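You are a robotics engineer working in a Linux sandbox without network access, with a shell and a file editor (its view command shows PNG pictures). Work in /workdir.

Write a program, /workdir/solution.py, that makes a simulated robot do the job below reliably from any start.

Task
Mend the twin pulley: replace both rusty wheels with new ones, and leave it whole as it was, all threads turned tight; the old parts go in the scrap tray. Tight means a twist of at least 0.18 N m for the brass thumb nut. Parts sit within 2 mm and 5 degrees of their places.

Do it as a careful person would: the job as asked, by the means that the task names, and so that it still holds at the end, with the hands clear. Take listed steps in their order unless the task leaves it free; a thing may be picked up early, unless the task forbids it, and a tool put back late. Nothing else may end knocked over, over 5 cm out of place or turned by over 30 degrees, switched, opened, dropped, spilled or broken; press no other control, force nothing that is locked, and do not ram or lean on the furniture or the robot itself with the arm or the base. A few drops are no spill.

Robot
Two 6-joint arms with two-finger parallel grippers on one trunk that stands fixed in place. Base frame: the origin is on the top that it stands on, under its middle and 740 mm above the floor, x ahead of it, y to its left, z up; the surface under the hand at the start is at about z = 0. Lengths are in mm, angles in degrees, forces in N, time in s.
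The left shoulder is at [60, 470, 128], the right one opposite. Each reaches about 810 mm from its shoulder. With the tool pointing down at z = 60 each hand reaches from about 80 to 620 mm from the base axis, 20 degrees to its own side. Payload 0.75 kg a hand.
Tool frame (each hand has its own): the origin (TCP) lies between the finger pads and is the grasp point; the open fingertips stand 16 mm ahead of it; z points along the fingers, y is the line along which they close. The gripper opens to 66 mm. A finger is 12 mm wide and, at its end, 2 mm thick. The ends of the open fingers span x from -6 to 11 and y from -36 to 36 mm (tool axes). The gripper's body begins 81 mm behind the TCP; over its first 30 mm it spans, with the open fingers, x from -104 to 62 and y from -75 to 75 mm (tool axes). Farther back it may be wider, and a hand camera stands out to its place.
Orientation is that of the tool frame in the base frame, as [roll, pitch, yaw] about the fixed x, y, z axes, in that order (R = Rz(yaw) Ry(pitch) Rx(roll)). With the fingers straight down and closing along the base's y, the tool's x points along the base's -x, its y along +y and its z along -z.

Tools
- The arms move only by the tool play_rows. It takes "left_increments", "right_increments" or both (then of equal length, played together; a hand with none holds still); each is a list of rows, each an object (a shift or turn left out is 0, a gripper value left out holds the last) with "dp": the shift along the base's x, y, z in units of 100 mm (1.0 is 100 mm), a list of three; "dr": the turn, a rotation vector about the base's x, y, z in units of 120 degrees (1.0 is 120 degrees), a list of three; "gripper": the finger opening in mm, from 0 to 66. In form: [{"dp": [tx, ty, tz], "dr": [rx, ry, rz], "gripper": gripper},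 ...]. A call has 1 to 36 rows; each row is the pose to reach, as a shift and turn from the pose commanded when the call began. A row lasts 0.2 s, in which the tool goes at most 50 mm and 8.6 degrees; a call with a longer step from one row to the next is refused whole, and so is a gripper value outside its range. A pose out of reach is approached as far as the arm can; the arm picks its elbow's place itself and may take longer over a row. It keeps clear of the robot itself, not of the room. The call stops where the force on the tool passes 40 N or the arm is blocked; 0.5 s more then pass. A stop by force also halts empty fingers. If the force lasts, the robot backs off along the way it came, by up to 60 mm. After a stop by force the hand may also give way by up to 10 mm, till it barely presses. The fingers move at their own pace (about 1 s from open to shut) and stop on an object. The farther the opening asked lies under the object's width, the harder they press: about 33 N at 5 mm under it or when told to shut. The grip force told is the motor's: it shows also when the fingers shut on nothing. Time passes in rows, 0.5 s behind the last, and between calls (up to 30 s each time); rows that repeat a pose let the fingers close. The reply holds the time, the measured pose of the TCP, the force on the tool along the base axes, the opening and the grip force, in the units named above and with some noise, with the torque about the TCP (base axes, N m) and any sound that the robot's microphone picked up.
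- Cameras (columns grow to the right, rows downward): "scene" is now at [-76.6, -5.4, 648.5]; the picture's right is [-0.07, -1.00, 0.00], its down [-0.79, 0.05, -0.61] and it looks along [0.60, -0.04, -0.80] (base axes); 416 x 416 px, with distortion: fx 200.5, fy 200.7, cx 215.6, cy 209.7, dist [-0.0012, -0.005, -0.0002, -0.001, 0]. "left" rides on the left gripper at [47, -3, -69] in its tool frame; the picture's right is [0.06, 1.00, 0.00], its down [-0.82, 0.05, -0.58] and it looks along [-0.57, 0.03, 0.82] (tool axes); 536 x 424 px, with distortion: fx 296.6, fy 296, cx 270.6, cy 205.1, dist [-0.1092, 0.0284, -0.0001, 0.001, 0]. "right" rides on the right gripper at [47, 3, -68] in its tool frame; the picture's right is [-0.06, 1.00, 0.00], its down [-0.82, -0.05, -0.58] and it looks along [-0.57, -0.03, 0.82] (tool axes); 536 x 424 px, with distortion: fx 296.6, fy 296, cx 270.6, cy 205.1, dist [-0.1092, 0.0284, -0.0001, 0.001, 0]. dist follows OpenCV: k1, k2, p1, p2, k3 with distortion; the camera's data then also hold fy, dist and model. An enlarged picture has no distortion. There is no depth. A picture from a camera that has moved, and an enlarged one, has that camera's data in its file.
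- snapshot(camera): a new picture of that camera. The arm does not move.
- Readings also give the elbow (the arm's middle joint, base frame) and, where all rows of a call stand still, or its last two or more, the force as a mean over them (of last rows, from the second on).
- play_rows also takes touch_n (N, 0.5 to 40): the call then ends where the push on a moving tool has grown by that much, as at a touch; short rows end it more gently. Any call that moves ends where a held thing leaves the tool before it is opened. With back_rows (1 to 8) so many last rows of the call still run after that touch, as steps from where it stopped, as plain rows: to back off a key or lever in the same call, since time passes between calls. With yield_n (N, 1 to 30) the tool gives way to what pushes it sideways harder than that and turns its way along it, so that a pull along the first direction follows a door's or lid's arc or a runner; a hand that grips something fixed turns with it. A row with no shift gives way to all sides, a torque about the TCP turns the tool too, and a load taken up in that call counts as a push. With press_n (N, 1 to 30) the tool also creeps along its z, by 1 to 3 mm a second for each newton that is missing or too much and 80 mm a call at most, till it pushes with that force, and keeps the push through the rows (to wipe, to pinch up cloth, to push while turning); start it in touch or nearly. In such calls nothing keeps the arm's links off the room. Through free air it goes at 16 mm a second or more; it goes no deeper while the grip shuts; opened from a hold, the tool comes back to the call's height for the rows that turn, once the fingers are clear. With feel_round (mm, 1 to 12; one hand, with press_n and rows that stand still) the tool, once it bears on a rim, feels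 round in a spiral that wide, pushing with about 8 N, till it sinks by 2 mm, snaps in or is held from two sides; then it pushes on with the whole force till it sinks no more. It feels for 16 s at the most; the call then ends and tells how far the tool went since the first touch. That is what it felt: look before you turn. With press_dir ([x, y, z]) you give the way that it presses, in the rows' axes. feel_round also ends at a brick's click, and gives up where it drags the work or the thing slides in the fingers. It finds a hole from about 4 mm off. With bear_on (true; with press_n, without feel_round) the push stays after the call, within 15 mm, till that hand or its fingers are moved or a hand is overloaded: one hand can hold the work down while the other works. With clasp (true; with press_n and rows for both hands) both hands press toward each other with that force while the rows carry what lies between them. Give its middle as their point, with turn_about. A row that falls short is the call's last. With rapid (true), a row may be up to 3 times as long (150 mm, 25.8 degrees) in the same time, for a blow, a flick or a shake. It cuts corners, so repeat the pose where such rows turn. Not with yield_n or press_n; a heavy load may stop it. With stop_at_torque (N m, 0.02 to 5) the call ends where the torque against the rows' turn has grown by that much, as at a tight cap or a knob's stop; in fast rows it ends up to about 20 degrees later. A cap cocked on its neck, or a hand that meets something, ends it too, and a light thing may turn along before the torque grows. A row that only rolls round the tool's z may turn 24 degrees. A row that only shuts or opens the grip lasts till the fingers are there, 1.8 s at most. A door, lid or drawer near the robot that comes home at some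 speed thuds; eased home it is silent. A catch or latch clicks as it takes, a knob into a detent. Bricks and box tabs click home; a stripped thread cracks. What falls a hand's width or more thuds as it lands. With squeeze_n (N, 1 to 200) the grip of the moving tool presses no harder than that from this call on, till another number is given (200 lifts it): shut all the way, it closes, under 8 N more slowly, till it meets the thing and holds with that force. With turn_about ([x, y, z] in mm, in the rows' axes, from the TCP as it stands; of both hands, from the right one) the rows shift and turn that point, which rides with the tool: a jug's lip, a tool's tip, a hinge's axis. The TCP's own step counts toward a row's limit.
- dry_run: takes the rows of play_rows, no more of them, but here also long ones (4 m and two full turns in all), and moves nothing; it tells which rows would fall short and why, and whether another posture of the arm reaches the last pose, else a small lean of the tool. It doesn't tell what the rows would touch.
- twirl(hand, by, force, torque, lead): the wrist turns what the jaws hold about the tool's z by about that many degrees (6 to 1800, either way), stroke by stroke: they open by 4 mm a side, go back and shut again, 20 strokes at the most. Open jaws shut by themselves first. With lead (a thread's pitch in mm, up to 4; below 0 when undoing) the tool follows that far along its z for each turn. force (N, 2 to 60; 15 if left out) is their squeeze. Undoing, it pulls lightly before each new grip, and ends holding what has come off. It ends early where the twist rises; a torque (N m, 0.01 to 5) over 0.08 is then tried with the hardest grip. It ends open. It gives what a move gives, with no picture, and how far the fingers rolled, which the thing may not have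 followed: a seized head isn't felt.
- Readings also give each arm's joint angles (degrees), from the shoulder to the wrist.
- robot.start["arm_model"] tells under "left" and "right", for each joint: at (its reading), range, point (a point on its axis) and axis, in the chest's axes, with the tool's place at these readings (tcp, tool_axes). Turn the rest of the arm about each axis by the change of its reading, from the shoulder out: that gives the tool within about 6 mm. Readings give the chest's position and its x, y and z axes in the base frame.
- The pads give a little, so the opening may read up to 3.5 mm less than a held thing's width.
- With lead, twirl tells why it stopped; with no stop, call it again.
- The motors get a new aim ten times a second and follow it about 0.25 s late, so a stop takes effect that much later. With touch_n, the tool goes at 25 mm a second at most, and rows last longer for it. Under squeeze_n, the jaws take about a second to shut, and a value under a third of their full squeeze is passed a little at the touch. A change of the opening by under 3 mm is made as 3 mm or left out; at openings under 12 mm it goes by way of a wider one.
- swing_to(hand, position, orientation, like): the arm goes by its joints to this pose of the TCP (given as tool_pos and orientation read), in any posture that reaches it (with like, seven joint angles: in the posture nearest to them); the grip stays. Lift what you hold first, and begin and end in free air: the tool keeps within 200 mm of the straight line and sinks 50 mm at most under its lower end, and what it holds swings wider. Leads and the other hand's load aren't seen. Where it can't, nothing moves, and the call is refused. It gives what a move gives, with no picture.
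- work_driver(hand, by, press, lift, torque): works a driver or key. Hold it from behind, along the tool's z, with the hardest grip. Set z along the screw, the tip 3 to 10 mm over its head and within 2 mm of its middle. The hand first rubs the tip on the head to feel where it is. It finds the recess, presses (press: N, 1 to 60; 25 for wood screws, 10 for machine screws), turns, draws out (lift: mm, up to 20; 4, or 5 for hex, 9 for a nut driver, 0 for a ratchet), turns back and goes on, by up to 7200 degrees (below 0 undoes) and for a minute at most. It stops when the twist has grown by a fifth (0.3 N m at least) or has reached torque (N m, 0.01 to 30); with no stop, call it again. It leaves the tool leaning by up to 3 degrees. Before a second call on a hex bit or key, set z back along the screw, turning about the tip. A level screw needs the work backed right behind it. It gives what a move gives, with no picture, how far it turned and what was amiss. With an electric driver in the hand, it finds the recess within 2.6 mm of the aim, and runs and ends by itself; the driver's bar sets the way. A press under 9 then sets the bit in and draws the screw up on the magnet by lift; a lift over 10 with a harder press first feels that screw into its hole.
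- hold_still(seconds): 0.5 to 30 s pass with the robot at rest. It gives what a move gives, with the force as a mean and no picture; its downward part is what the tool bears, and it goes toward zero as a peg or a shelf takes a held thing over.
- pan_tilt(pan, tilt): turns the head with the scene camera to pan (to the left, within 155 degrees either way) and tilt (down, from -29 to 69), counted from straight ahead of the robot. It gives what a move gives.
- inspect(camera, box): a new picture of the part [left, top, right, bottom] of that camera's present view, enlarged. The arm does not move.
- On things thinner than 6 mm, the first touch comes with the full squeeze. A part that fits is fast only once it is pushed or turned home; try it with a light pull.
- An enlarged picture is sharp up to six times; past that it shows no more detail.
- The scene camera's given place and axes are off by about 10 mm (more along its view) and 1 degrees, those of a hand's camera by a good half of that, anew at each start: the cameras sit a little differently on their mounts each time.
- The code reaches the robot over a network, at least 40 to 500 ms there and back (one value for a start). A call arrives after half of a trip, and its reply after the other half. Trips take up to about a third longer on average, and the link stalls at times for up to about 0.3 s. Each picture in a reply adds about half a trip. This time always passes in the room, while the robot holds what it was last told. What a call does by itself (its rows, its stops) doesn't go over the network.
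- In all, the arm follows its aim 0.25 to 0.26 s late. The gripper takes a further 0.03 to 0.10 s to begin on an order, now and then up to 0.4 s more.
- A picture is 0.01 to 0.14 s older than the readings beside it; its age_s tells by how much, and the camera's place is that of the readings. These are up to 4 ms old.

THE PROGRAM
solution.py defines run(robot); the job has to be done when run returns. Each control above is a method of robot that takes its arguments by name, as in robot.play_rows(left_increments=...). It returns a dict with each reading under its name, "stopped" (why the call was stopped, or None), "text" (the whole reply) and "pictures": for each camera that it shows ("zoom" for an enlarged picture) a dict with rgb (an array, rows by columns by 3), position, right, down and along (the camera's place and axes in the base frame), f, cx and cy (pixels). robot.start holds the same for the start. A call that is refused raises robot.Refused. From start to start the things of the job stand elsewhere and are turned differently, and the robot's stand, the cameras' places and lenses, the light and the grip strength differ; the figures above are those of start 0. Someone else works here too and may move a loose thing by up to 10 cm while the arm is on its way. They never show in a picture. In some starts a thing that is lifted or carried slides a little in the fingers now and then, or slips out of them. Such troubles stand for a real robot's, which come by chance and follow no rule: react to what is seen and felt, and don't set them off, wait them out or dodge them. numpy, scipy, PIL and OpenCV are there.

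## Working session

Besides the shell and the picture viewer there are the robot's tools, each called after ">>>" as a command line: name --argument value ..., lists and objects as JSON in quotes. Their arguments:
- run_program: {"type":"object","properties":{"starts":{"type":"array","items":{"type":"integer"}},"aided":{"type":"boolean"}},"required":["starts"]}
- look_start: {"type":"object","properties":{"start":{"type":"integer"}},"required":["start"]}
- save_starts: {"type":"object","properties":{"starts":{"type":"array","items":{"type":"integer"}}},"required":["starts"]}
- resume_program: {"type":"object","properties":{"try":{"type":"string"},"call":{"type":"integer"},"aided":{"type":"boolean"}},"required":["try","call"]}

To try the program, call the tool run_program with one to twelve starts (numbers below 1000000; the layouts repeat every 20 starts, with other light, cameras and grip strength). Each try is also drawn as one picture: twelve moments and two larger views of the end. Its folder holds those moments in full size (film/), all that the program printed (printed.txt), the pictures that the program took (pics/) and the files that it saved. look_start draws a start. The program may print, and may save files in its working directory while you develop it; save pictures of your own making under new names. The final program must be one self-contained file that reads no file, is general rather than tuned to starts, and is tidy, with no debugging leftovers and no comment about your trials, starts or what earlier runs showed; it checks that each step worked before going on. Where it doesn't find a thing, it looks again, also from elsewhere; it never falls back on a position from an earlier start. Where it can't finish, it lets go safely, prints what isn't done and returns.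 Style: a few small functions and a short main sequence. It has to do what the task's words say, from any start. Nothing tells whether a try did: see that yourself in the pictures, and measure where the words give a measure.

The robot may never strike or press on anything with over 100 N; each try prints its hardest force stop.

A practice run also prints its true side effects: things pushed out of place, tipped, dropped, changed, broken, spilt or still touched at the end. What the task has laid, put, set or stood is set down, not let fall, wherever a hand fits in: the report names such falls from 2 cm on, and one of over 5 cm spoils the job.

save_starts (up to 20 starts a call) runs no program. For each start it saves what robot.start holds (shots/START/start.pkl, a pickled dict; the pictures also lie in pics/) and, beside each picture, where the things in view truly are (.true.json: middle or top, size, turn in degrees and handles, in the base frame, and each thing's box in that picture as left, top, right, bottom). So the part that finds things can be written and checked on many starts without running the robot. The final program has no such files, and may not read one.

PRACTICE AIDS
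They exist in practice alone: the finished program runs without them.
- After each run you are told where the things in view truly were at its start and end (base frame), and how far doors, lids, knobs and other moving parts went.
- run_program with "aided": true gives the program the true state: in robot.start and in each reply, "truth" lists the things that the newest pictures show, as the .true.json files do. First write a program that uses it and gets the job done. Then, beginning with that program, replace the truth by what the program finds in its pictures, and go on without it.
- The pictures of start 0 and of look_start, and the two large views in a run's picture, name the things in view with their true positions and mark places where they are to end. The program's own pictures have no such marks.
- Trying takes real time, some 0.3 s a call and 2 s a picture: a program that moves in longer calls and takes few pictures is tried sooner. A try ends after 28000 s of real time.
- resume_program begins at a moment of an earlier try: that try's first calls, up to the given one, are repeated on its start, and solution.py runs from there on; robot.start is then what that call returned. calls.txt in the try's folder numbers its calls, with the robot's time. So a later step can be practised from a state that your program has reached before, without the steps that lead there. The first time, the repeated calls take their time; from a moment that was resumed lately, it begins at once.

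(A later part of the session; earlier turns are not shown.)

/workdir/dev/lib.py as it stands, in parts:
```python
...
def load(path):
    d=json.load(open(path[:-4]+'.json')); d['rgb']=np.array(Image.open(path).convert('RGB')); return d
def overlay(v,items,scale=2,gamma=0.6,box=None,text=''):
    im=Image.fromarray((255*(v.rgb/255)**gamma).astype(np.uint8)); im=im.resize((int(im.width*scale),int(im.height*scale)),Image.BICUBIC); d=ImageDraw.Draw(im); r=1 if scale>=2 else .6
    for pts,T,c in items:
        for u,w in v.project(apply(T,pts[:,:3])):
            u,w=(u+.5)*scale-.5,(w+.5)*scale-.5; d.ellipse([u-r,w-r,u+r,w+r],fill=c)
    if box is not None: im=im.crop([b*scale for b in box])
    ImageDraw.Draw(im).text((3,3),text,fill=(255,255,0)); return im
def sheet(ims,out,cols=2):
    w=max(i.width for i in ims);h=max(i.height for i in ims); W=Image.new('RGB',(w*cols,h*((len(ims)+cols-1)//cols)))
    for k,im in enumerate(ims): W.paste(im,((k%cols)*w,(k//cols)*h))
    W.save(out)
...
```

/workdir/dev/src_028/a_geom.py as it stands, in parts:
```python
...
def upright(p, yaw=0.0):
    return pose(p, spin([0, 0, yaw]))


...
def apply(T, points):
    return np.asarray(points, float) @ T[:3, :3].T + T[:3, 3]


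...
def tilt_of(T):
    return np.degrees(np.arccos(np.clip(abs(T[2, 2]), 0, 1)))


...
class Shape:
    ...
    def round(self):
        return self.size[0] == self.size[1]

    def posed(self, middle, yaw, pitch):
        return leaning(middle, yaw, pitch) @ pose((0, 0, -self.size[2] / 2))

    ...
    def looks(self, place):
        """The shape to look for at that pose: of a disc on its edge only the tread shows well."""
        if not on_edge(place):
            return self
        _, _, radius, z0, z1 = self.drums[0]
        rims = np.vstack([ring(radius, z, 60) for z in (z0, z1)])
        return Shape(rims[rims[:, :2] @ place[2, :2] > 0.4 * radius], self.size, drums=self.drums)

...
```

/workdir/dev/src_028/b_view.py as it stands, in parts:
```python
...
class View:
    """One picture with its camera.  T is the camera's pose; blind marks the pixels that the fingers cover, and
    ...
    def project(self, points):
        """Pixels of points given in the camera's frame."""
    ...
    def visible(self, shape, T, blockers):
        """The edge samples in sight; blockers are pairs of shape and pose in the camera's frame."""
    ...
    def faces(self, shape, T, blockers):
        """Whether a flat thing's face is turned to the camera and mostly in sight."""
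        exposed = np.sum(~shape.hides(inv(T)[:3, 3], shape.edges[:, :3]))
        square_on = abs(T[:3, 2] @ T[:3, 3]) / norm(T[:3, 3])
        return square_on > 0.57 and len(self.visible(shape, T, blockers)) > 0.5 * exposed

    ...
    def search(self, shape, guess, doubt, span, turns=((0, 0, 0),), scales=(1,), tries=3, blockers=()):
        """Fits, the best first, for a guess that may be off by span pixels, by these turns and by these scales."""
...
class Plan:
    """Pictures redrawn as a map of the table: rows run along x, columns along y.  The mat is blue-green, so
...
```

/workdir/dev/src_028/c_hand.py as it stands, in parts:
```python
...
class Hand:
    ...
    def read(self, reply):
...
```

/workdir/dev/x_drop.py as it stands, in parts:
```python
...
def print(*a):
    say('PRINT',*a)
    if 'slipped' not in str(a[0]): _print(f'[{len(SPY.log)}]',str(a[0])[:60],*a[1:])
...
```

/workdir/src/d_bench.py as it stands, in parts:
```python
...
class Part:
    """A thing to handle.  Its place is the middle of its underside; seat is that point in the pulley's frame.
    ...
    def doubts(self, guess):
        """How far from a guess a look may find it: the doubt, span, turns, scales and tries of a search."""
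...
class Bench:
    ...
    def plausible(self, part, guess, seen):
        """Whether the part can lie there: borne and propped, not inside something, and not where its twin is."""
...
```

```bash
cd /workdir && sed -i '1i\\' src/b_view.py && head -4 src/b_view.py && ./build.sh final && sed -n 222,236p solution.py && cp solution.py dev/final_029.py
```

```text
# ---------------------------------------------------------------- pictures

1465 solution.py


PIN_Y, PIN_TOP, STUD_TOP, TRAY_FLOOR, TIP = 40.0, 57.0, 67.0, 4.0, 16.0
FRAME, COVER, TRAY = frame_shape(), cover_shape(), tray_shape()
COVERED_FRAME = covered_frame_shape()
WHEEL = disc_shape([(25, 0, 12)], [(25, 12), (25, 0), (19, 12), (4.2, 12)])
COLLAR = disc_shape([(11, 0, 8)], [(11, 8), (4.3, 8)])
NUT = disc_shape([(15, 3, 14), (9, 0, 3)], [(14.15, 14), (4.35, 14), (14.15, 3), (9, 0), (4.35, 0)])


# ---------------------------------------------------------------- pictures

def paint(mask, pixels):
    cv2.fillConvexPoly(mask, cv2.convexHull(pixels.astype(np.int32)), 1)
```

>>> run_program --starts '[1011,1032,1053,1074,1095,1116,1137,1158,1179,1200,1221,1242]'

```text
start 1011: the program ran to its end; ended at 768 s after 649 calls; force stops 0; side effects: none; picture: runs/029_start1011/film.png
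truly, at the start (base frame, mm): new wheel middle [303.0, -362.0, 6.0], turned -44.0 degrees; new wheel middle [302.0, -506.0, 6.0], turned 41.0 degrees; pulley cover plate middle [240.0, -80.0, 53.0], turned -90.0 degrees; brass thumb nut middle [240.0, -80.0, 64.0], turned -90.0 degrees; rusty wheel middle [240.0, -40.0, 34.0], turned -90.0 degrees; rusty wheel middle [240.0, -120.0, 34.0], turned -90.0 degrees; scrap tray top [230.0, 230.0, 4.0], turned -90.0 degrees; scrap tray middle [230.0, 230.0, 14.0], turned -90.0 degrees
truly, at the end (base frame, mm): new wheel middle [240.0, -40.0, 34.0], turned 27.0 degrees; steel collar middle [240.0, -40.0, 44.0], turned -91.0 degrees; new wheel middle [240.0, -120.0, 34.0], turned 138.0 degrees; steel collar middle [240.0, -120.0, 44.0], turned -89.0 degrees; pulley cover plate middle [240.0, -80.0, 53.0], turned -90.0 degrees; brass thumb nut middle [240.0, -80.0, 63.0], turned -35.0 degrees; rusty wheel middle [226.0, 185.0, 10.0], turned -90.0 degrees; rusty wheel middle [226.0, 268.0, 10.0], turned -109.0 degrees; scrap tray top [229.0, 230.0, 4.0], turned -90.0 degrees; scrap tray middle [229.0, 230.0, 14.0], turned -90.0 degrees
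the new wheel slipped in the right hand
the cover plate slipped in the right hand
the brass thumb nut is tightened with 0.38 N m

start 1032: the program ran to its end; ended at 881 s after 641 calls; force stops 0; side effects: none; picture: runs/029_start1032/film.png
truly, at the start (base frame, mm): new wheel middle [101.0, -112.0, 6.0], turned -149.0 degrees; new wheel middle [273.0, -162.0, 6.0], turned 130.0 degrees; pulley cover plate middle [340.0, 20.0, 53.0], turned -90.0 degrees; brass thumb nut middle [340.0, 20.0, 64.0], turned -90.0 degrees; rusty wheel middle [340.0, 60.0, 34.0], turned -90.0 degrees; rusty wheel middle [340.0, -20.0, 34.0], turned -90.0 degrees; scrap tray top [330.0, 330.0, 4.0], turned -90.0 degrees; scrap tray middle [330.0, 330.0, 14.0], turned -90.0 degrees; leaflet middle [601.0, 4.0, 133.0], turned -87.0 degrees
truly, at the end (base frame, mm): new wheel middle [340.0, 60.0, 34.0], turned 180.0 degrees; new wheel middle [340.0, -20.0, 34.0], turned 166.0 degrees; steel collar middle [340.0, -20.0, 44.0], turned -95.0 degrees; pulley cover plate middle [340.0, 20.0, 53.0], turned -90.0 degrees; brass thumb nut middle [340.0, 20.0, 63.0], turned -34.0 degrees; rusty wheel middle [324.0, 290.0, 10.0], turned -89.0 degrees; rusty wheel middle [322.0, 375.0, 10.0], turned -128.0 degrees; scrap tray top [325.0, 331.0, 4.0], turned -89.0 degrees; scrap tray middle [325.0, 331.0, 14.0], turned -89.0 degrees
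the brass thumb nut is tightened with 0.35 N m

start 1053: the program ran to its end; ended at 779 s after 540 calls; force stops 0; side effects: none; picture: runs/029_start1053/film.png
truly, at the start (base frame, mm): new wheel middle [273.0, -211.0, 6.0], turned -171.0 degrees; new wheel middle [102.0, -84.0, 6.0], turned 1.0 degrees; pulley cover plate middle [240.0, -30.0, 53.0], turned -90.0 degrees; brass thumb nut middle [240.0, -30.0, 64.0], turned -90.0 degrees; rusty wheel middle [240.0, 10.0, 34.0], turned -90.0 degrees; rusty wheel middle [240.0, -70.0, 34.0], turned -90.0 degrees; scrap tray top [230.0, 280.0, 4.0], turned -90.0 degrees; leaflet middle [492.0, -27.0, 133.0], turned -101.0 degrees; scrap tray middle [230.0, 280.0, 14.0], turned -90.0 degrees
truly, at the end (base frame, mm): new wheel middle [273.0, -211.0, 6.0], turned -171.0 degrees; steel collar middle [333.0, 99.0, 4.0], turned -68.0 degrees; new wheel middle [102.0, -84.0, 6.0], turned 1.0 degrees; steel collar middle [199.0, -209.0, 4.0], turned -121.0 degrees; pulley cover plate middle [33.0, -199.0, 4.0], turned -90.0 degrees; brass thumb nut middle [147.0, -160.0, 7.0], turned -170.0 degrees; rusty wheel middle [246.0, -11.0, 51.0], turned 143.0 degrees; rusty wheel middle [237.0, 320.0, 10.0], turned -110.0 degrees; scrap tray top [237.0, 280.0, 4.0], turned -91.0 degrees; scrap tray middle [237.0, 280.0, 14.0], turned -91.0 degrees
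the rusty wheel slipped in the left hand
the rusty wheel is nowhere to be seen
the rusty wheel is nowhere to be seen
the rusty wheel is nowhere to be seen
the rusty wheel is nowhere to be seen
the rusty wheel is nowhere to be seen
the rusty wheel is nowhere to be seen
the rusty wheel is nowhere to be seen
the rusty wheel is nowhere to be seen
not done: scrap rusty wheel
not done: put on new wheel
not done: put on new wheel
not done: put on steel collar
not done: put on steel collar
not done: put on cover plate
not done: screw on brass thumb nut

start 1074: the program ran to its end; ended at 808 s after 621 calls; force stops 0; side effects: none; picture: runs/029_start1074/film.png
truly, at the start (base frame, mm): new wheel middle [427.0, -78.0, 6.0], turned -41.0 degrees; new wheel middle [357.0, -310.0, 6.0], turned 60.0 degrees; pulley cover plate middle [290.0, -30.0, 53.0], turned -90.0 degrees; brass thumb nut middle [290.0, -30.0, 64.0], turned -90.0 degrees; rusty wheel middle [290.0, 10.0, 34.0], turned -90.0 degrees; rusty wheel middle [290.0, -70.0, 34.0], turned -90.0 degrees; scrap tray top [280.0, 280.0, 4.0], turned -90.0 degrees; leaflet middle [600.0, 42.0, 133.0], turned -84.0 degrees; scrap tray middle [280.0, 280.0, 14.0], turned -90.0 degrees
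truly, at the end (base frame, mm): new wheel middle [290.0, 10.0, 34.0], turned -43.0 degrees; steel collar middle [290.0, 10.0, 44.0], turned -87.0 degrees; new wheel middle [290.0, -70.0, 34.0], turned 121.0 degrees; steel collar middle [290.0, -70.0, 44.0], turned -89.0 degrees; pulley cover plate middle [290.0, -30.0, 53.0], turned -90.0 degrees; brass thumb nut middle [290.0, -30.0, 63.0], turned -37.0 degrees; rusty wheel middle [280.0, 244.0, 10.0], turned -90.0 degrees; rusty wheel middle [289.0, 325.0, 10.0], turned -121.0 degrees; scrap tray top [285.0, 281.0, 4.0], turned -91.0 degrees; scrap tray middle [285.0, 281.0, 14.0], turned -91.0 degrees
the brass thumb nut is tightened with 0.36 N m

start 1095: the program ran to its end; ended at 731 s after 573 calls; force stops 0; side effects: none; picture: runs/029_start1095/film.png
truly, at the start (base frame, mm): new wheel middle [185.0, -152.0, 6.0], turned 162.0 degrees; new wheel middle [152.0, 28.0, 6.0], turned -16.0 degrees; pulley cover plate middle [290.0, 20.0, 53.0], turned -90.0 degrees; brass thumb nut middle [290.0, 20.0, 64.0], turned -90.0 degrees; rusty wheel middle [290.0, 60.0, 34.0], turned -90.0 degrees; rusty wheel middle [290.0, -20.0, 34.0], turned -90.0 degrees; scrap tray top [280.0, 330.0, 4.0], turned -90.0 degrees; leaflet middle [543.0, -63.0, 133.0], turned -88.0 degrees; scrap tray middle [280.0, 330.0, 14.0], turned -90.0 degrees
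truly, at the end (base frame, mm): new wheel middle [290.0, -20.0, 34.0], turned -179.0 degrees; new wheel middle [290.0, 60.0, 34.0], turned -26.0 degrees; pulley cover plate middle [290.0, 20.0, 53.0], turned -90.0 degrees; brass thumb nut middle [290.0, 20.0, 63.0], turned -33.0 degrees; rusty wheel middle [280.0, 284.0, 10.0], turned -91.0 degrees; rusty wheel middle [280.0, 367.0, 10.0], turned -90.0 degrees; scrap tray top [280.0, 330.0, 4.0], turned -90.0 degrees; scrap tray middle [280.0, 330.0, 14.0], turned -90.0 degrees
the brass thumb nut is tightened with 0.37 N m

start 1116: the program ran to its end; ended at 824 s after 636 calls; force stops 0; side effects: none; picture: runs/029_start1116/film.png
truly, at the start (base frame, mm): new wheel middle [237.0, -496.0, 6.0], turned 118.0 degrees; new wheel middle [127.0, -296.0, 6.0], turned -162.0 degrees; pulley cover plate middle [140.0, -80.0, 53.0], turned -90.0 degrees; brass thumb nut middle [140.0, -80.0, 64.0], turned -90.0 degrees; rusty wheel middle [140.0, -40.0, 34.0], turned -90.0 degrees; rusty wheel middle [140.0, -120.0, 34.0], turned -90.0 degrees; scrap tray top [130.0, 230.0, 4.0], turned -90.0 degrees; scrap tray middle [130.0, 230.0, 14.0], turned -90.0 degrees; leaflet middle [374.0, -108.0, 133.0], turned -89.0 degrees
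truly, at the end (base frame, mm): new wheel middle [140.0, -120.0, 34.0], turned -137.0 degrees; steel collar middle [140.0, -40.0, 44.0], turned -111.0 degrees; new wheel middle [140.0, -40.0, 34.0], turned -137.0 degrees; steel collar middle [140.0, -120.0, 44.0], turned -107.0 degrees; pulley cover plate middle [140.0, -80.0, 53.0], turned -90.0 degrees; brass thumb nut middle [140.0, -80.0, 63.0], turned -42.0 degrees; rusty wheel middle [134.0, 188.0, 10.0], turned -89.0 degrees; rusty wheel middle [130.0, 272.0, 10.0], turned -109.0 degrees; scrap tray top [127.0, 230.0, 4.0], turned -89.0 degrees; scrap tray middle [127.0, 230.0, 14.0], turned -89.0 degrees; leaflet middle [374.0, -108.0, 133.0], turned -89.0 degrees
the steel collar slipped in the right hand
the brass thumb nut is tightened with 0.35 N m

start 1137: the program ran to its end; ended at 972 s after 661 calls; force stops 0; side effects: none; picture: runs/029_start1137/film.png
truly, at the start (base frame, mm): new wheel middle [329.0, -7.0, 6.0], turned -9.0 degrees; new wheel middle [310.0, -233.0, 6.0], turned -140.0 degrees; pulley cover plate middle [240.0, -30.0, 53.0], turned -90.0 degrees; brass thumb nut middle [240.0, -30.0, 64.0], turned -90.0 degrees; rusty wheel middle [240.0, 10.0, 34.0], turned -90.0 degrees; rusty wheel middle [240.0, -70.0, 34.0], turned -90.0 degrees; scrap tray top [230.0, 280.0, 4.0], turned -90.0 degrees; leaflet middle [501.0, -109.0, 133.0], turned -95.0 degrees; scrap tray middle [230.0, 280.0, 14.0], turned -90.0 degrees
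truly, at the end (base frame, mm): new wheel middle [240.0, 10.0, 34.0], turned -73.0 degrees; steel collar middle [240.0, 10.0, 44.0], turned -88.0 degrees; new wheel middle [240.0, -70.0, 34.0], turned -98.0 degrees; steel collar middle [240.0, -70.0, 44.0], turned -88.0 degrees; pulley cover plate middle [240.0, -30.0, 53.0], turned -90.0 degrees; brass thumb nut middle [240.0, -30.0, 63.0], turned -45.0 degrees; rusty wheel middle [229.0, 237.0, 10.0], turned -90.0 degrees; rusty wheel middle [229.0, 321.0, 10.0], turned -128.0 degrees; scrap tray top [230.0, 280.0, 4.0], turned -90.0 degrees; scrap tray middle [230.0, 280.0, 14.0], turned -90.0 degrees; leaflet middle [501.0, -109.0, 133.0], turned -95.0 degrees
the brass thumb nut is tightened with 0.34 N m

start 1158: the program ran to its end; ended at 816 s after 572 calls; force stops 0; side effects: none; picture: runs/029_start1158/film.png
truly, at the start (base frame, mm): new wheel middle [142.0, -44.0, 6.0], turned 9.0 degrees; new wheel middle [223.0, -271.0, 6.0], turned -118.0 degrees; pulley cover plate middle [290.0, 20.0, 53.0], turned -90.0 degrees; brass thumb nut middle [290.0, 20.0, 64.0], turned -90.0 degrees; rusty wheel middle [290.0, 60.0, 34.0], turned -90.0 degrees; rusty wheel middle [290.0, -20.0, 34.0], turned -90.0 degrees; scrap tray top [280.0, 330.0, 4.0], turned -90.0 degrees; leaflet middle [505.0, -70.0, 133.0], turned -107.0 degrees; scrap tray middle [280.0, 330.0, 14.0], turned -90.0 degrees
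truly, at the end (base frame, mm): new wheel middle [290.0, 60.0, 34.0], turned -1.0 degrees; new wheel middle [290.0, -20.0, 34.0], turned -77.0 degrees; steel collar middle [290.0, -20.0, 44.0], turned -91.0 degrees; pulley cover plate middle [290.0, 20.0, 53.0], turned -90.0 degrees; brass thumb nut middle [290.0, 20.0, 63.0], turned -37.0 degrees; rusty wheel middle [283.0, 282.0, 10.0], turned -89.0 degrees; rusty wheel middle [284.0, 365.0, 10.0], turned -88.0 degrees; scrap tray top [280.0, 330.0, 4.0], turned -90.0 degrees; scrap tray middle [280.0, 330.0, 14.0], turned -90.0 degrees
the brass thumb nut is tightened with 0.42 N m

start 1179: the program ran to its end; ended at 815 s after 617 calls; force stops 0; side effects: none; picture: runs/029_start1179/film.png
truly, at the start (base frame, mm): new wheel middle [158.0, -272.0, 6.0], turned -33.0 degrees; new wheel middle [-7.0, -232.0, 6.0], turned 33.0 degrees; pulley cover plate middle [190.0, -80.0, 53.0], turned -90.0 degrees; brass thumb nut middle [190.0, -80.0, 64.0], turned -90.0 degrees; rusty wheel middle [190.0, -40.0, 34.0], turned -90.0 degrees; rusty wheel middle [190.0, -120.0, 34.0], turned -90.0 degrees; scrap tray top [180.0, 230.0, 4.0], turned -90.0 degrees; leaflet middle [444.0, -127.0, 133.0], turned -92.0 degrees; scrap tray middle [180.0, 230.0, 14.0], turned -90.0 degrees
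truly, at the end (base frame, mm): new wheel middle [190.0, -120.0, 34.0], turned -2.0 degrees; steel collar middle [190.0, -40.0, 44.0], turned -90.0 degrees; new wheel middle [190.0, -40.0, 34.0], turned 24.0 degrees; steel collar middle [190.0, -120.0, 44.0], turned -90.0 degrees; pulley cover plate middle [190.0, -80.0, 53.0], turned -90.0 degrees; brass thumb nut middle [190.0, -80.0, 63.0], turned -49.0 degrees; rusty wheel middle [176.0, 194.0, 10.0], turned -90.0 degrees; rusty wheel middle [180.0, 275.0, 10.0], turned 161.0 degrees; scrap tray top [180.0, 230.0, 4.0], turned -90.0 degrees; scrap tray middle [180.0, 230.0, 14.0], turned -90.0 degrees; leaflet middle [444.0, -127.0, 133.0], turned -92.0 degrees
the new wheel slipped in the right hand
the brass thumb nut is tightened with 0.38 N m

start 1200: the program ran to its end; ended at 899 s after 653 calls; force stops 0; side effects: none; picture: runs/029_start1200/film.png
truly, at the start (base frame, mm): new wheel middle [276.0, -268.0, 6.0], turned -166.0 degrees; new wheel middle [141.0, -208.0, 6.0], turned -126.0 degrees; pulley cover plate middle [290.0, -80.0, 53.0], turned -90.0 degrees; brass thumb nut middle [290.0, -80.0, 64.0], turned -90.0 degrees; rusty wheel middle [290.0, -40.0, 34.0], turned -90.0 degrees; rusty wheel middle [290.0, -120.0, 34.0], turned -90.0 degrees; scrap tray top [280.0, 230.0, 4.0], turned -90.0 degrees; leaflet middle [529.0, -85.0, 133.0], turned -88.0 degrees; scrap tray middle [280.0, 230.0, 14.0], turned -90.0 degrees
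truly, at the end (base frame, mm): new wheel middle [290.0, -120.0, 34.0], turned -116.0 degrees; steel collar middle [290.0, -40.0, 44.0], turned -116.0 degrees; new wheel middle [290.0, -40.0, 34.0], turned -106.0 degrees; steel collar middle [290.0, -120.0, 44.0], turned -92.0 degrees; pulley cover plate middle [290.0, -80.0, 53.0], turned -90.0 degrees; brass thumb nut middle [290.0, -80.0, 63.0], turned -36.0 degrees; rusty wheel middle [279.0, 190.0, 10.0], turned -90.0 degrees; rusty wheel middle [278.0, 271.0, 10.0], turned -110.0 degrees; scrap tray top [279.0, 230.0, 4.0], turned -90.0 degrees; scrap tray middle [279.0, 230.0, 14.0], turned -90.0 degrees
the steel collar slipped in the right hand
the steel collar does not sit on its seat
the brass thumb nut is tightened with 0.50 N m

start 1221: the program ran to its end; ended at 893 s after 650 calls; force stops 0; side effects: none; picture: runs/029_start1221/film.png
truly, at the start (base frame, mm): new wheel middle [301.0, -316.0, 6.0], turned 97.0 degrees; new wheel middle [221.0, -216.0, 6.0], turned 111.0 degrees; pulley cover plate middle [290.0, 20.0, 53.0], turned -90.0 degrees; brass thumb nut middle [290.0, 20.0, 64.0], turned -90.0 degrees; rusty wheel middle [290.0, 60.0, 34.0], turned -90.0 degrees; rusty wheel middle [290.0, -20.0, 34.0], turned -90.0 degrees; scrap tray top [280.0, 330.0, 4.0], turned -90.0 degrees; leaflet middle [569.0, -46.0, 133.0], turned -91.0 degrees; scrap tray middle [280.0, 330.0, 14.0], turned -90.0 degrees
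truly, at the end (base frame, mm): new wheel middle [290.0, -20.0, 34.0], turned 165.0 degrees; new wheel middle [290.0, 60.0, 34.0], turned 111.0 degrees; pulley cover plate middle [290.0, 20.0, 53.0], turned -90.0 degrees; brass thumb nut middle [290.0, 20.0, 63.0], turned -41.0 degrees; rusty wheel middle [281.0, 292.0, 10.0], turned -90.0 degrees; rusty wheel middle [281.0, 373.0, 10.0], turned -90.0 degrees; scrap tray top [280.0, 330.0, 4.0], turned -90.0 degrees; scrap tray middle [280.0, 330.0, 14.0], turned -90.0 degrees
the brass thumb nut is tightened with 0.34 N m

start 1242: the program ran to its end; ended at 787 s after 629 calls; force stops 0; side effects: none; picture: runs/029_start1242/film.png
truly, at the start (base frame, mm): new wheel middle [295.0, -340.0, 6.0], turned -172.0 degrees; new wheel middle [226.0, -261.0, 6.0], turned 148.0 degrees; pulley cover plate middle [240.0, -30.0, 53.0], turned -90.0 degrees; brass thumb nut middle [240.0, -30.0, 64.0], turned -90.0 degrees; rusty wheel middle [240.0, 10.0, 34.0], turned -90.0 degrees; rusty wheel middle [240.0, -70.0, 34.0], turned -90.0 degrees; scrap tray top [230.0, 280.0, 4.0], turned -90.0 degrees; leaflet middle [515.0, -62.0, 133.0], turned -74.0 degrees; scrap tray middle [230.0, 280.0, 14.0], turned -90.0 degrees
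truly, at the end (base frame, mm): new wheel middle [240.0, -70.0, 34.0], turned -111.0 degrees; steel collar middle [240.0, 10.0, 44.0], turned -74.0 degrees; new wheel middle [240.0, 10.0, 34.0], turned -172.0 degrees; steel collar middle [240.0, -70.0, 44.0], turned -90.0 degrees; pulley cover plate middle [240.0, -30.0, 53.0], turned -90.0 degrees; brass thumb nut middle [240.0, -30.0, 63.0], turned -52.0 degrees; rusty wheel middle [230.0, 228.0, 10.0], turned -89.0 degrees; rusty wheel middle [230.0, 307.0, 10.0], turned -109.0 degrees; scrap tray top [228.0, 280.0, 4.0], turned -90.0 degrees; scrap tray middle [228.0, 280.0, 14.0], turned -90.0 degrees
the brass thumb nut is tightened with 0.38 N m
```

```bash
cd /workdir && grep -n 'stopped\|left the tool' runs/029_start1053/calls.txt | head; wc -l runs/029_start1053/calls.txt; sed -n 255,310p runs/029_start1053/calls.txt | cut -c1-160; ls runs/029_start1053/pics | sed -n '1,4p;230,300p' | grep png | tr '\n' ' '; cat dev/lib.py
```

```text
540 runs/029_start1053/calls.txt
255 364.9 s play_rows
256 366.3 s play_rows
257 367.8 s play_rows
258 369.5 s play_rows
259 369.7 s snapshot
260 373.0 s play_rows
261 373.1 s snapshot
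262 375.3 s play_rows
263 375.5 s snapshot
264 376.7 s play_rows
265 376.8 s snapshot
266 378.0 s play_rows
267 379.8 s play_rows
268 382.6 s play_rows
269 384.2 s play_rows
270 385.7 s play_rows
271 385.9 s snapshot
272 389.7 s play_rows
273 389.9 s snapshot
274 393.6 s play_rows
275 394.8 s pan_tilt
276 395.0 s inspect
277 395.2 s inspect
278 395.5 s inspect
279 395.8 s inspect
280 396.1 s inspect
281 396.4 s inspect
282 398.1 s pan_tilt
283 398.3 s inspect
284 398.5 s inspect
285 398.8 s inspect
286 399.1 s inspect
287 399.4 s inspect
288 399.6 s inspect
289 403.3 s play_rows
290 403.4 s snapshot
291 407.0 s play_rows
292 407.1 s snapshot
293 412.8 s play_rows
294 416.5 s play_rows
295 416.7 s snapshot
296 422.4 s play_rows
297 422.5 s snapshot
298 427.7 s play_rows
299 427.9 s snapshot
300 431.7 s play_rows
301 433.1 s pan_tilt
302 433.3 s inspect
303 433.6 s inspect
304 433.8 s inspect
305 434.1 s inspect
306 434.3 s inspect
307 434.6 s inspect
308 436.3 s pan_tilt
309 436.5 s inspect
310 436.7 s inspect
000_left.png 000_right.png 383_zoom.png 384_zoom.png 385_zoom.png 386_zoom.png 387_zoom.png 388_zoom.png 391_zoom.png 392_zoom.png 393_zoom.png 394_zoom.png 395_zoom.png 396_zoom.png 398_right.png 400_right.png 403_left.png 407_zoom.png 408_zoom.png 409_zoom.png 410_zoom.png 411_zoom.png 412_zoom.png 414_left.png 416_left.png 418_left.png 421_zoom.png 422_zoom.png 423_zoom.png 424_zoom.png 425_zoom.png 426_zoom.png 428_zoom.png 429_zoom.png 430_zoom.png 431_zoom.png 432_zoom.png 433_zoom.png import json,pickle,sys,glob,os
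from PIL import Image, ImageDraw
for _f in sorted(glob.glob('/workdir/src/[a-z]_*.py')): exec(open(_f).read())
def say(*a): pass
def trace(*a): pass
np.set_printoptions(precision=2,suppress=True,linewidth=200)
def load(path):
    d=json.load(open(path[:-4]+'.json')); d['rgb']=np.array(Image.open(path).convert('RGB')); return d
def overlay(v,items,scale=2,gamma=0.6,box=None,text=''):
    im=Image.fromarray((255*(v.rgb/255)**gamma).astype(np.uint8)); im=im.resize((int(im.width*scale),int(im.height*scale)),Image.BICUBIC); d=ImageDraw.Draw(im); r=1 if scale>=2 else .6
    for pts,T,c in items:
        for u,w in v.project(apply(T,pts[:,:3])):
            u,w=(u+.5)*scale-.5,(w+.5)*scale-.5; d.ellipse([u-r,w-r,u+r,w+r],fill=c)
    if box is not None: im=im.crop([b*scale for b in box])
    ImageDraw.Draw(im).text((3,3),text,fill=(255,255,0)); return im
def sheet(ims,out,cols=2):
    w=max(i.width for i in ims);h=max(i.height for i in ims); W=Image.new('RGB',(w*cols,h*((len(ims)+cols-1)//cols)))
    for k,im in enumerate(ims): W.paste(im,((k%cols)*w,(k//cols)*h))
    W.save(out)
class Run:
    def __init__(s,d):
        s.dir=glob.glob('/workdir/runs/'+d+'*')[0]; s.__dict__.update(pickle.load(open(s.dir+'/log.pkl','rb')))
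        files=sorted([f for f in glob.glob(s.dir+'/pics/*.png') if not os.path.basename(f).startswith('000_')],key=lambda f:int(os.path.basename(f).split('_')[0]))
        s.pics=dict(zip([i+1 for i,(n,k,r) in enumerate(s.log) if n in('snapshot','inspect')],files))
    def view(s,c): return View(load(s.pics[c]))
    def show(s,c,**k):
        v=s.view(c); N=[n for n in s.notes if n['call']==c and (n['what']!='setup' or k.pop('setup',0))]
        return overlay(v,[(v.visible(globals()[n['shape']],n['T'],()),n['T'],(0,255,0) if 'FRAME' in n['shape'] else (255,0,255)) for n in N],text=f"{c} "+' '.join(f"{n['what']} {n['agree']:.2f}" for n in N),**k)
```

```bash
cd /workdir && ls runs/029_start1053/pics/*.png | xargs -n1 basename | grep -v zoom | tr '\n' ' '; python3 - <<'EOF'
exec(open('/workdir/dev/lib.py').read())
fs=[f for f in sorted(glob.glob('/workdir/runs/029_start1053/pics/*.png')) if 'zoom' not in f and '000_' not in f][:12]
sheet([overlay(View(load(f)),[],scale=0.75,text=os.path.basename(f)) for f in fs],'/workdir/dev/m.png',4)
EOF
```

```text
000_left.png 000_right.png 000_scene.png 006_left.png 007_right.png 018_left.png 019_left.png 023_right.png 024_right.png 037_right.png 040_right.png 043_right.png 055_right.png 057_right.png 068_right.png 070_right.png 083_right.png 085_right.png 087_right.png 089_right.png 102_right.png 104_right.png 106_right.png 117_right.png 119_right.png 127_right.png 132_right.png 134_right.png 136_right.png 138_right.png 140_right.png 152_right.png 155_right.png 167_right.png 170_right.png 172_right.png 179_right.png 192_right.png 194_right.png 196_right.png 203_right.png 215_right.png 219_left.png 221_left.png 223_left.png 232_left.png 243_left.png 247_right.png 249_right.png 251_right.png 260_right.png 271_left.png 274_left.png 284_left.png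 286_left.png 297_left.png 300_left.png 302_left.png 304_left.png 310_left.png 312_left.png 330_right.png 332_right.png 336_left.png 338_left.png 340_left.png 358_right.png 360_right.png 363_left.png 374_left.png 377_right.png 380_left.png 398_right.png 400_right.png 403_left.png 414_left.png 416_left.png 418_left.png 436_right.png 438_right.png 441_left.png 451_left.png 454_left.png 471_right.png 473_right.png 476_left.png 487_left.png 490_right.png 493_left.png 511_right.png 513_right.png 516_left.png 526_left.png 529_left.png 546_right.png 548_right.png 551_left.png 562_left.png 565_right.png 568_left.png 585_right.png 587_right.png 591_left.png 
```

View /workdir/dev/m.png

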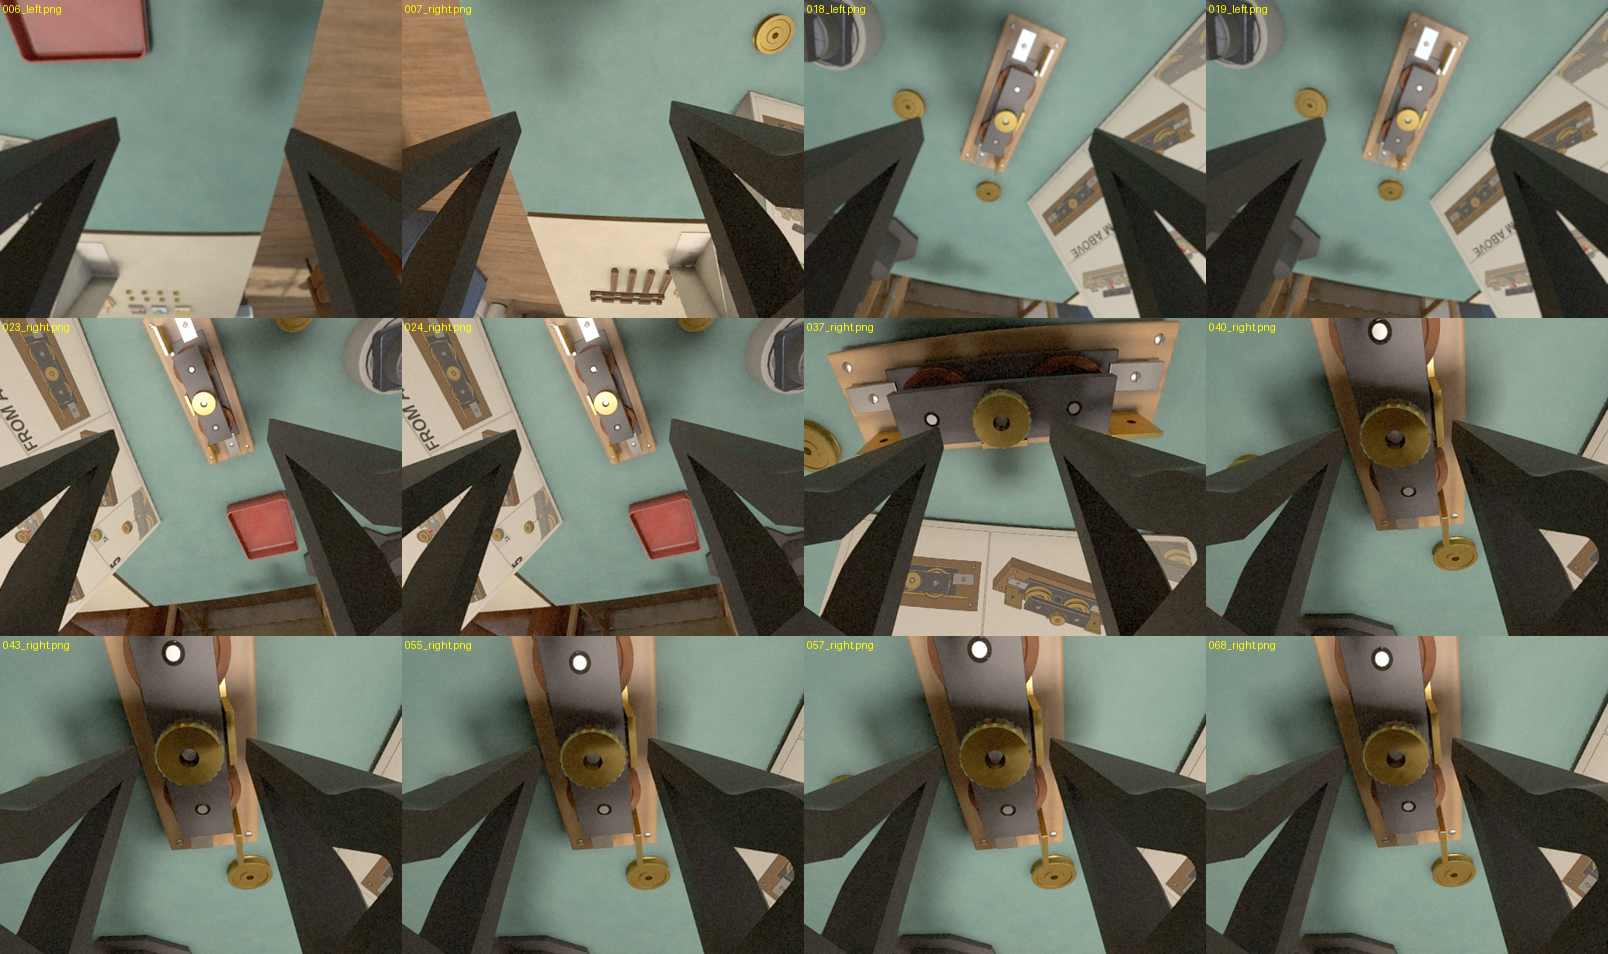

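```bash
cd /workdir && python3 - <<'EOF'
exec(open('/workdir/dev/lib.py').read())
d='/workdir/runs/029_start1053/pics/'
fs=['304_left','310_left','312_left','330_right','336_left','338_left','340_left','374_left','377_right']
sheet([overlay(View(load(d+f+'.png')),[],scale=1,text=f) for f in fs],'/workdir/dev/m.png',3)
EOF
```

```text
(no output)
```

View /workdir/dev/m.png

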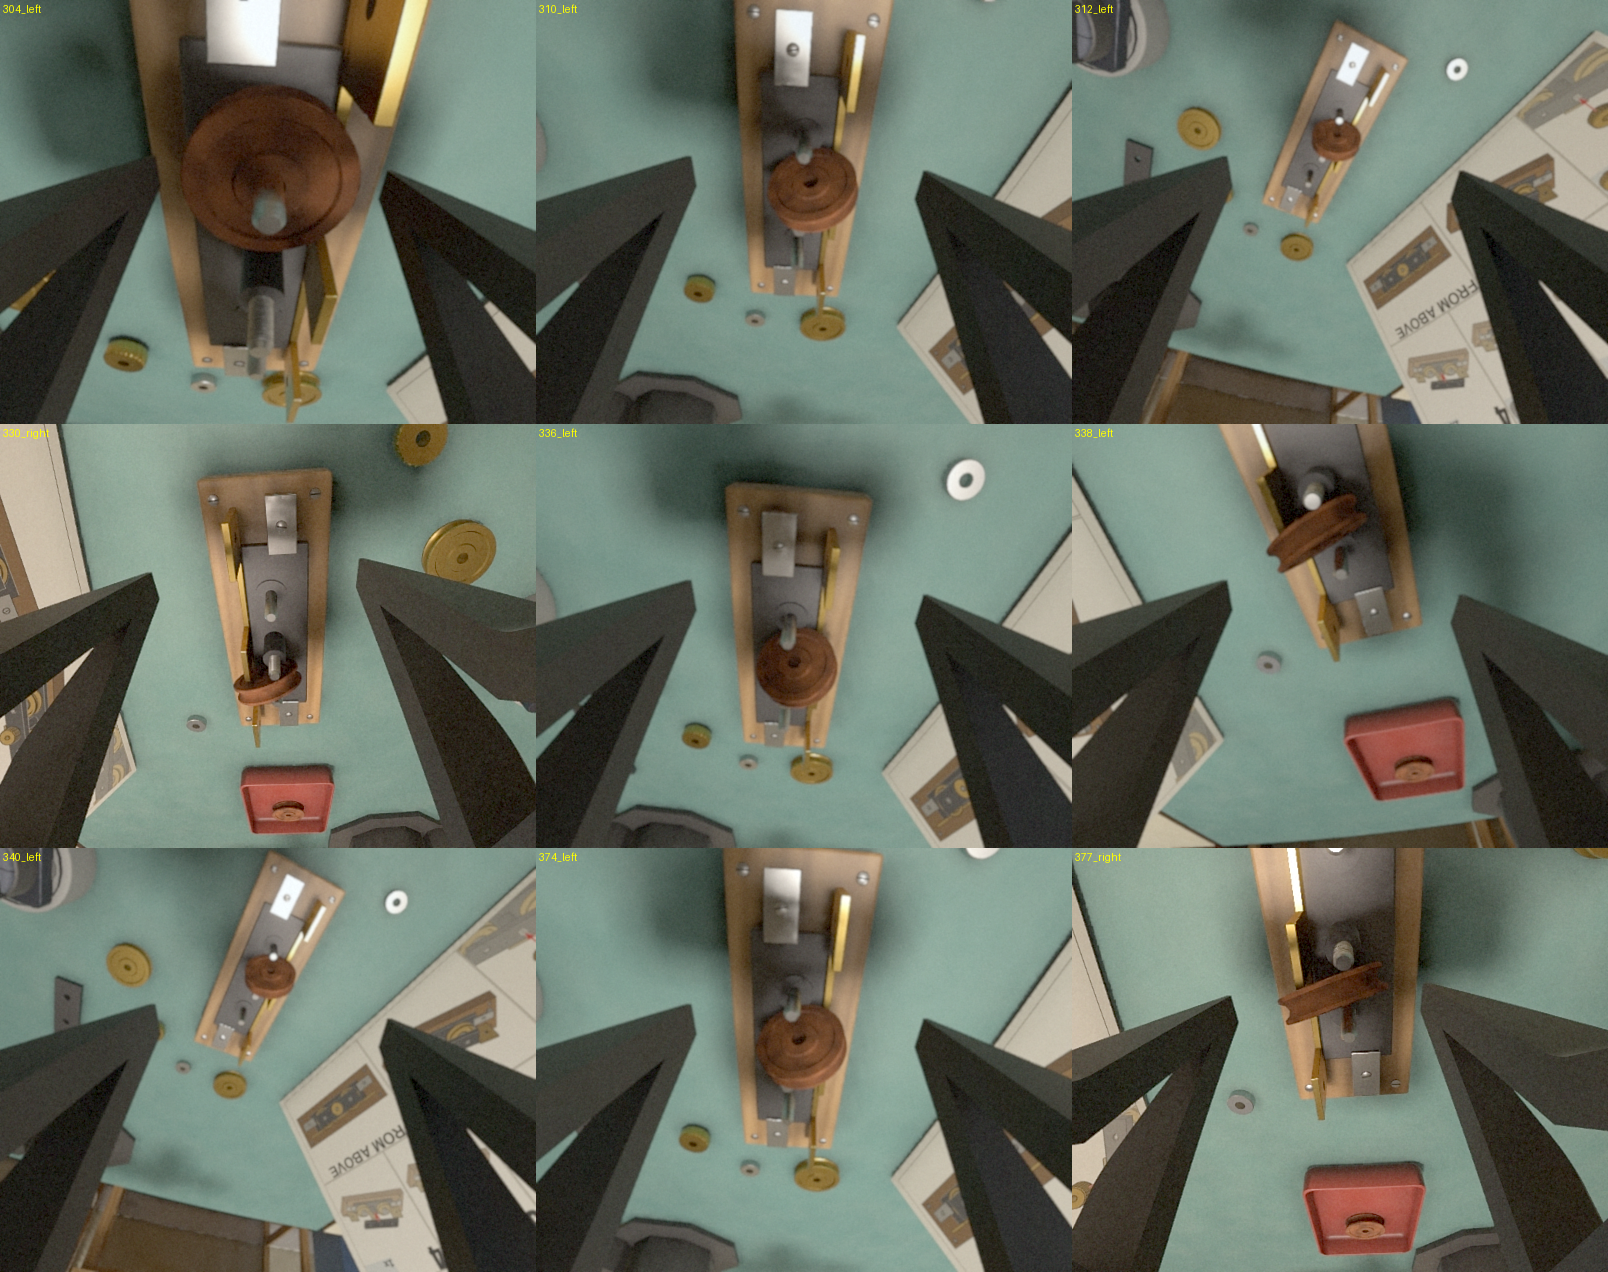

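```bash
cd /workdir && cat > dev/t20.py <<'EOF'
exec(open('/workdir/dev/lib.py').read())
d='/workdir/runs/029_start1053/pics/'
class B(Bench):
    def __init__(s): s.parts=[]; s.tray=None; s.pulley=upright((240,-30,0),0); s.room_low=np.full(Plan.GRID.shape[:2],100.0)
b=B(); ims=[]
for f in ['310_left','336_left','374_left','330_right','338_left','377_right']:
    v=View(load(d+f+'.png'))
    T,a=v.search(FRAME,inv(v.T)@b.pulley,(8,8,8,2.5,2.5,2.5),80,[(0,0,y) for y in (-4,0,4)],(0.94,1,1.06))[0]
    print(f,'frame',round(a,2),(b.pulley@inv(T)-v.T)[:3,3]); v.T=b.pulley@inv(T)
    part=Part('w',WHEEL,red=True,state='lost',place=upright((240,0,0),0),setbacks=2)
    bl=[(FRAME,T)]; guess=part.place
    fits=v.search(WHEEL,inv(v.T)@guess,*part.doubts(guess),bl)
    for Tf,a in fits[:3]:
        s=v.T@Tf; print('   ',round(a,2),apply(s,(0,0,6)),round(tilt_of(s)),s[:3,2],'faces',v.faces(WHEEL,Tf,bl),'plaus',b.plausible(part,guess,s))
    ims.append(overlay(v,[(v.visible(WHEEL,fits[0][0],bl),fits[0][0],(0,255,0))],scale=1,text=f))
sheet(ims,'/workdir/dev/m.png',3)
EOF
timeout 500 python3 dev/t20.py
```

```text
310_left frame 0.82 [ 3.47 -1.76 -8.61]
    0.57 [243.25  -4.81  53.12] 11 [ 0.17 -0.11  0.98] faces True plaus True
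    0.55 [246.56 -12.68  48.01] 4 [-0.06  0.01  1.  ] faces True plaus True
    0.53 [247.17 -13.92  44.43] 21 [-0.02  0.36  0.93] faces True plaus True
336_left frame 0.79 [ 3.8  -2.06 -8.42]
    0.57 [244.71  -8.19  50.19] 21 [0.26 0.24 0.94] faces True plaus True
    0.57 [244.73  -7.89  50.41] 20 [0.25 0.23 0.94] faces True plaus True
    0.53 [245.49  -8.05  52.97] 27 [-0.06  0.45  0.89] faces True plaus True
374_left frame 0.8 [ 3.87 -1.73 -8.98]
    0.59 [245.92 -10.74  49.23] 20 [0.01 0.34 0.94] faces True plaus True
    0.59 [246.14 -11.34  48.55] 24 [-0.03  0.41  0.91] faces True plaus True
    0.58 [246.01 -11.32  48.42] 23 [0.01 0.38 0.92] faces True plaus True
330_right frame 0.91 [-1.7   6.58  2.28]
    0.82 [236.71  33.36  87.49] 29 [0.   0.49 0.87] faces False plaus False
    0.82 [236.39  30.82  88.95] 29 [0.   0.49 0.87] faces False plaus False
    0.54 [240.9   -9.69  31.44] 25 [0.43 0.05 0.9 ] faces True plaus True
338_left frame 0.89 [-1.8   0.44 -9.33]
    0.34 [245.8  -21.24  27.22] 15 [-0.24  0.09  0.97] faces True plaus False
    0.32 [248.33 -17.91  19.84] 21 [-0.21 -0.29  0.93] faces False plaus False
    0.29 [247.29 -23.48  33.3 ] 28 [-0.47  0.04  0.88] faces True plaus True
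377_right frame 0.93 [-3.37  6.66  1.43]
    0.44 [272.78 -27.    28.1 ] 44 [0.69 0.04 0.72] faces False plaus False
    0.38 [238.66  18.7   23.98] 15 [ 0.14 -0.22  0.97] faces True plaus False
    0.36 [239.22  11.79  35.81] 17 [-0.2   0.21  0.96] faces True plaus True
```

```bash
cd /workdir && cat > dev/t21.py <<'EOF'
exec(open('/workdir/dev/lib.py').read())
d='/workdir/runs/029_start1053/pics/'
pulley=upright((240,-30,0),0); ims=[]
for f in ['310_left','336_left','374_left','330_right','338_left','377_right']:
    v=View(load(d+f+'.png'))
    T,a=v.search(FRAME,inv(v.T)@pulley,(8,8,8,2.5,2.5,2.5),80,[(0,0,y) for y in (-4,0,4)],(0.94,1,1.06))[0]
    v.T=pulley@inv(T); bl=[(FRAME,T)]
    best=[]
    for yaw in (60,75,90,105):
      for tilt in (55,65,75):
        g=WHEEL.posed((246,-11,51),yaw,tilt)
        for sh in (WHEEL,WHEEL.looks(WHEEL.posed((246,-11,51),yaw,80))):
          Tf,a=v.fit(sh,inv(v.T)@g,(5,5,5,10,10,.1),bl); best.append((a,Tf,sh))
    for kind in (True,False):
      a,Tf,sh=max([x for x in best if (x[2] is WHEEL)==kind],key=lambda x:x[0]); s=v.T@Tf
      print(f,kind,round(a,2),apply(s,(0,0,6)),round(tilt_of(s)),s[:3,2],v.faces(WHEEL,Tf,bl))
      if kind: 
        c=v.project(apply(Tf,(0,0,6))).astype(int)
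        ims.append(overlay(v,[(v.visible(sh,Tf,bl),Tf,(0,255,0))],scale=2.5,text=f,box=(c[0]-70,c[1]-70,c[0]+70,c[1]+70)))
sheet(ims,'/workdir/dev/m.png',3)
EOF
timeout 500 python3 dev/t21.py
```

```text
310_left True 0.8 [246.21 -11.65  49.47] 69 [-0.28  0.89  0.36] True
310_left False 0.82 [245.8  -10.28  50.89] 68 [-0.28  0.88  0.38] True
336_left True 0.71 [245.95 -11.69  49.8 ] 68 [-0.28  0.88  0.37] True
336_left False 1.0 [246.14 -10.96  50.92] 51 [0.   0.78 0.63] True
374_left True 0.82 [246.18 -11.85  49.31] 69 [-0.29  0.89  0.36] True
374_left False 0.84 [245.96 -10.56  50.62] 68 [-0.29  0.88  0.38] True
330_right True 0.85 [246.33  -7.56  48.31] 68 [-0.29  0.88  0.38] False
330_right False 0.82 [246.17 -11.87  50.89] 71 [-0.29  0.9   0.33] False
338_left True 0.69 [246.09 -10.38  49.5 ] 67 [-0.28  0.88  0.39] False
338_left False 0.84 [244.76 -10.95  53.84] 66 [-0.29  0.86  0.41] False
377_right True 0.91 [245.65 -10.37  52.44] 66 [-0.29  0.86  0.41] False
377_right False 0.98 [245.15 -11.15  51.6 ] 68 [-0.28  0.88  0.37] False
```

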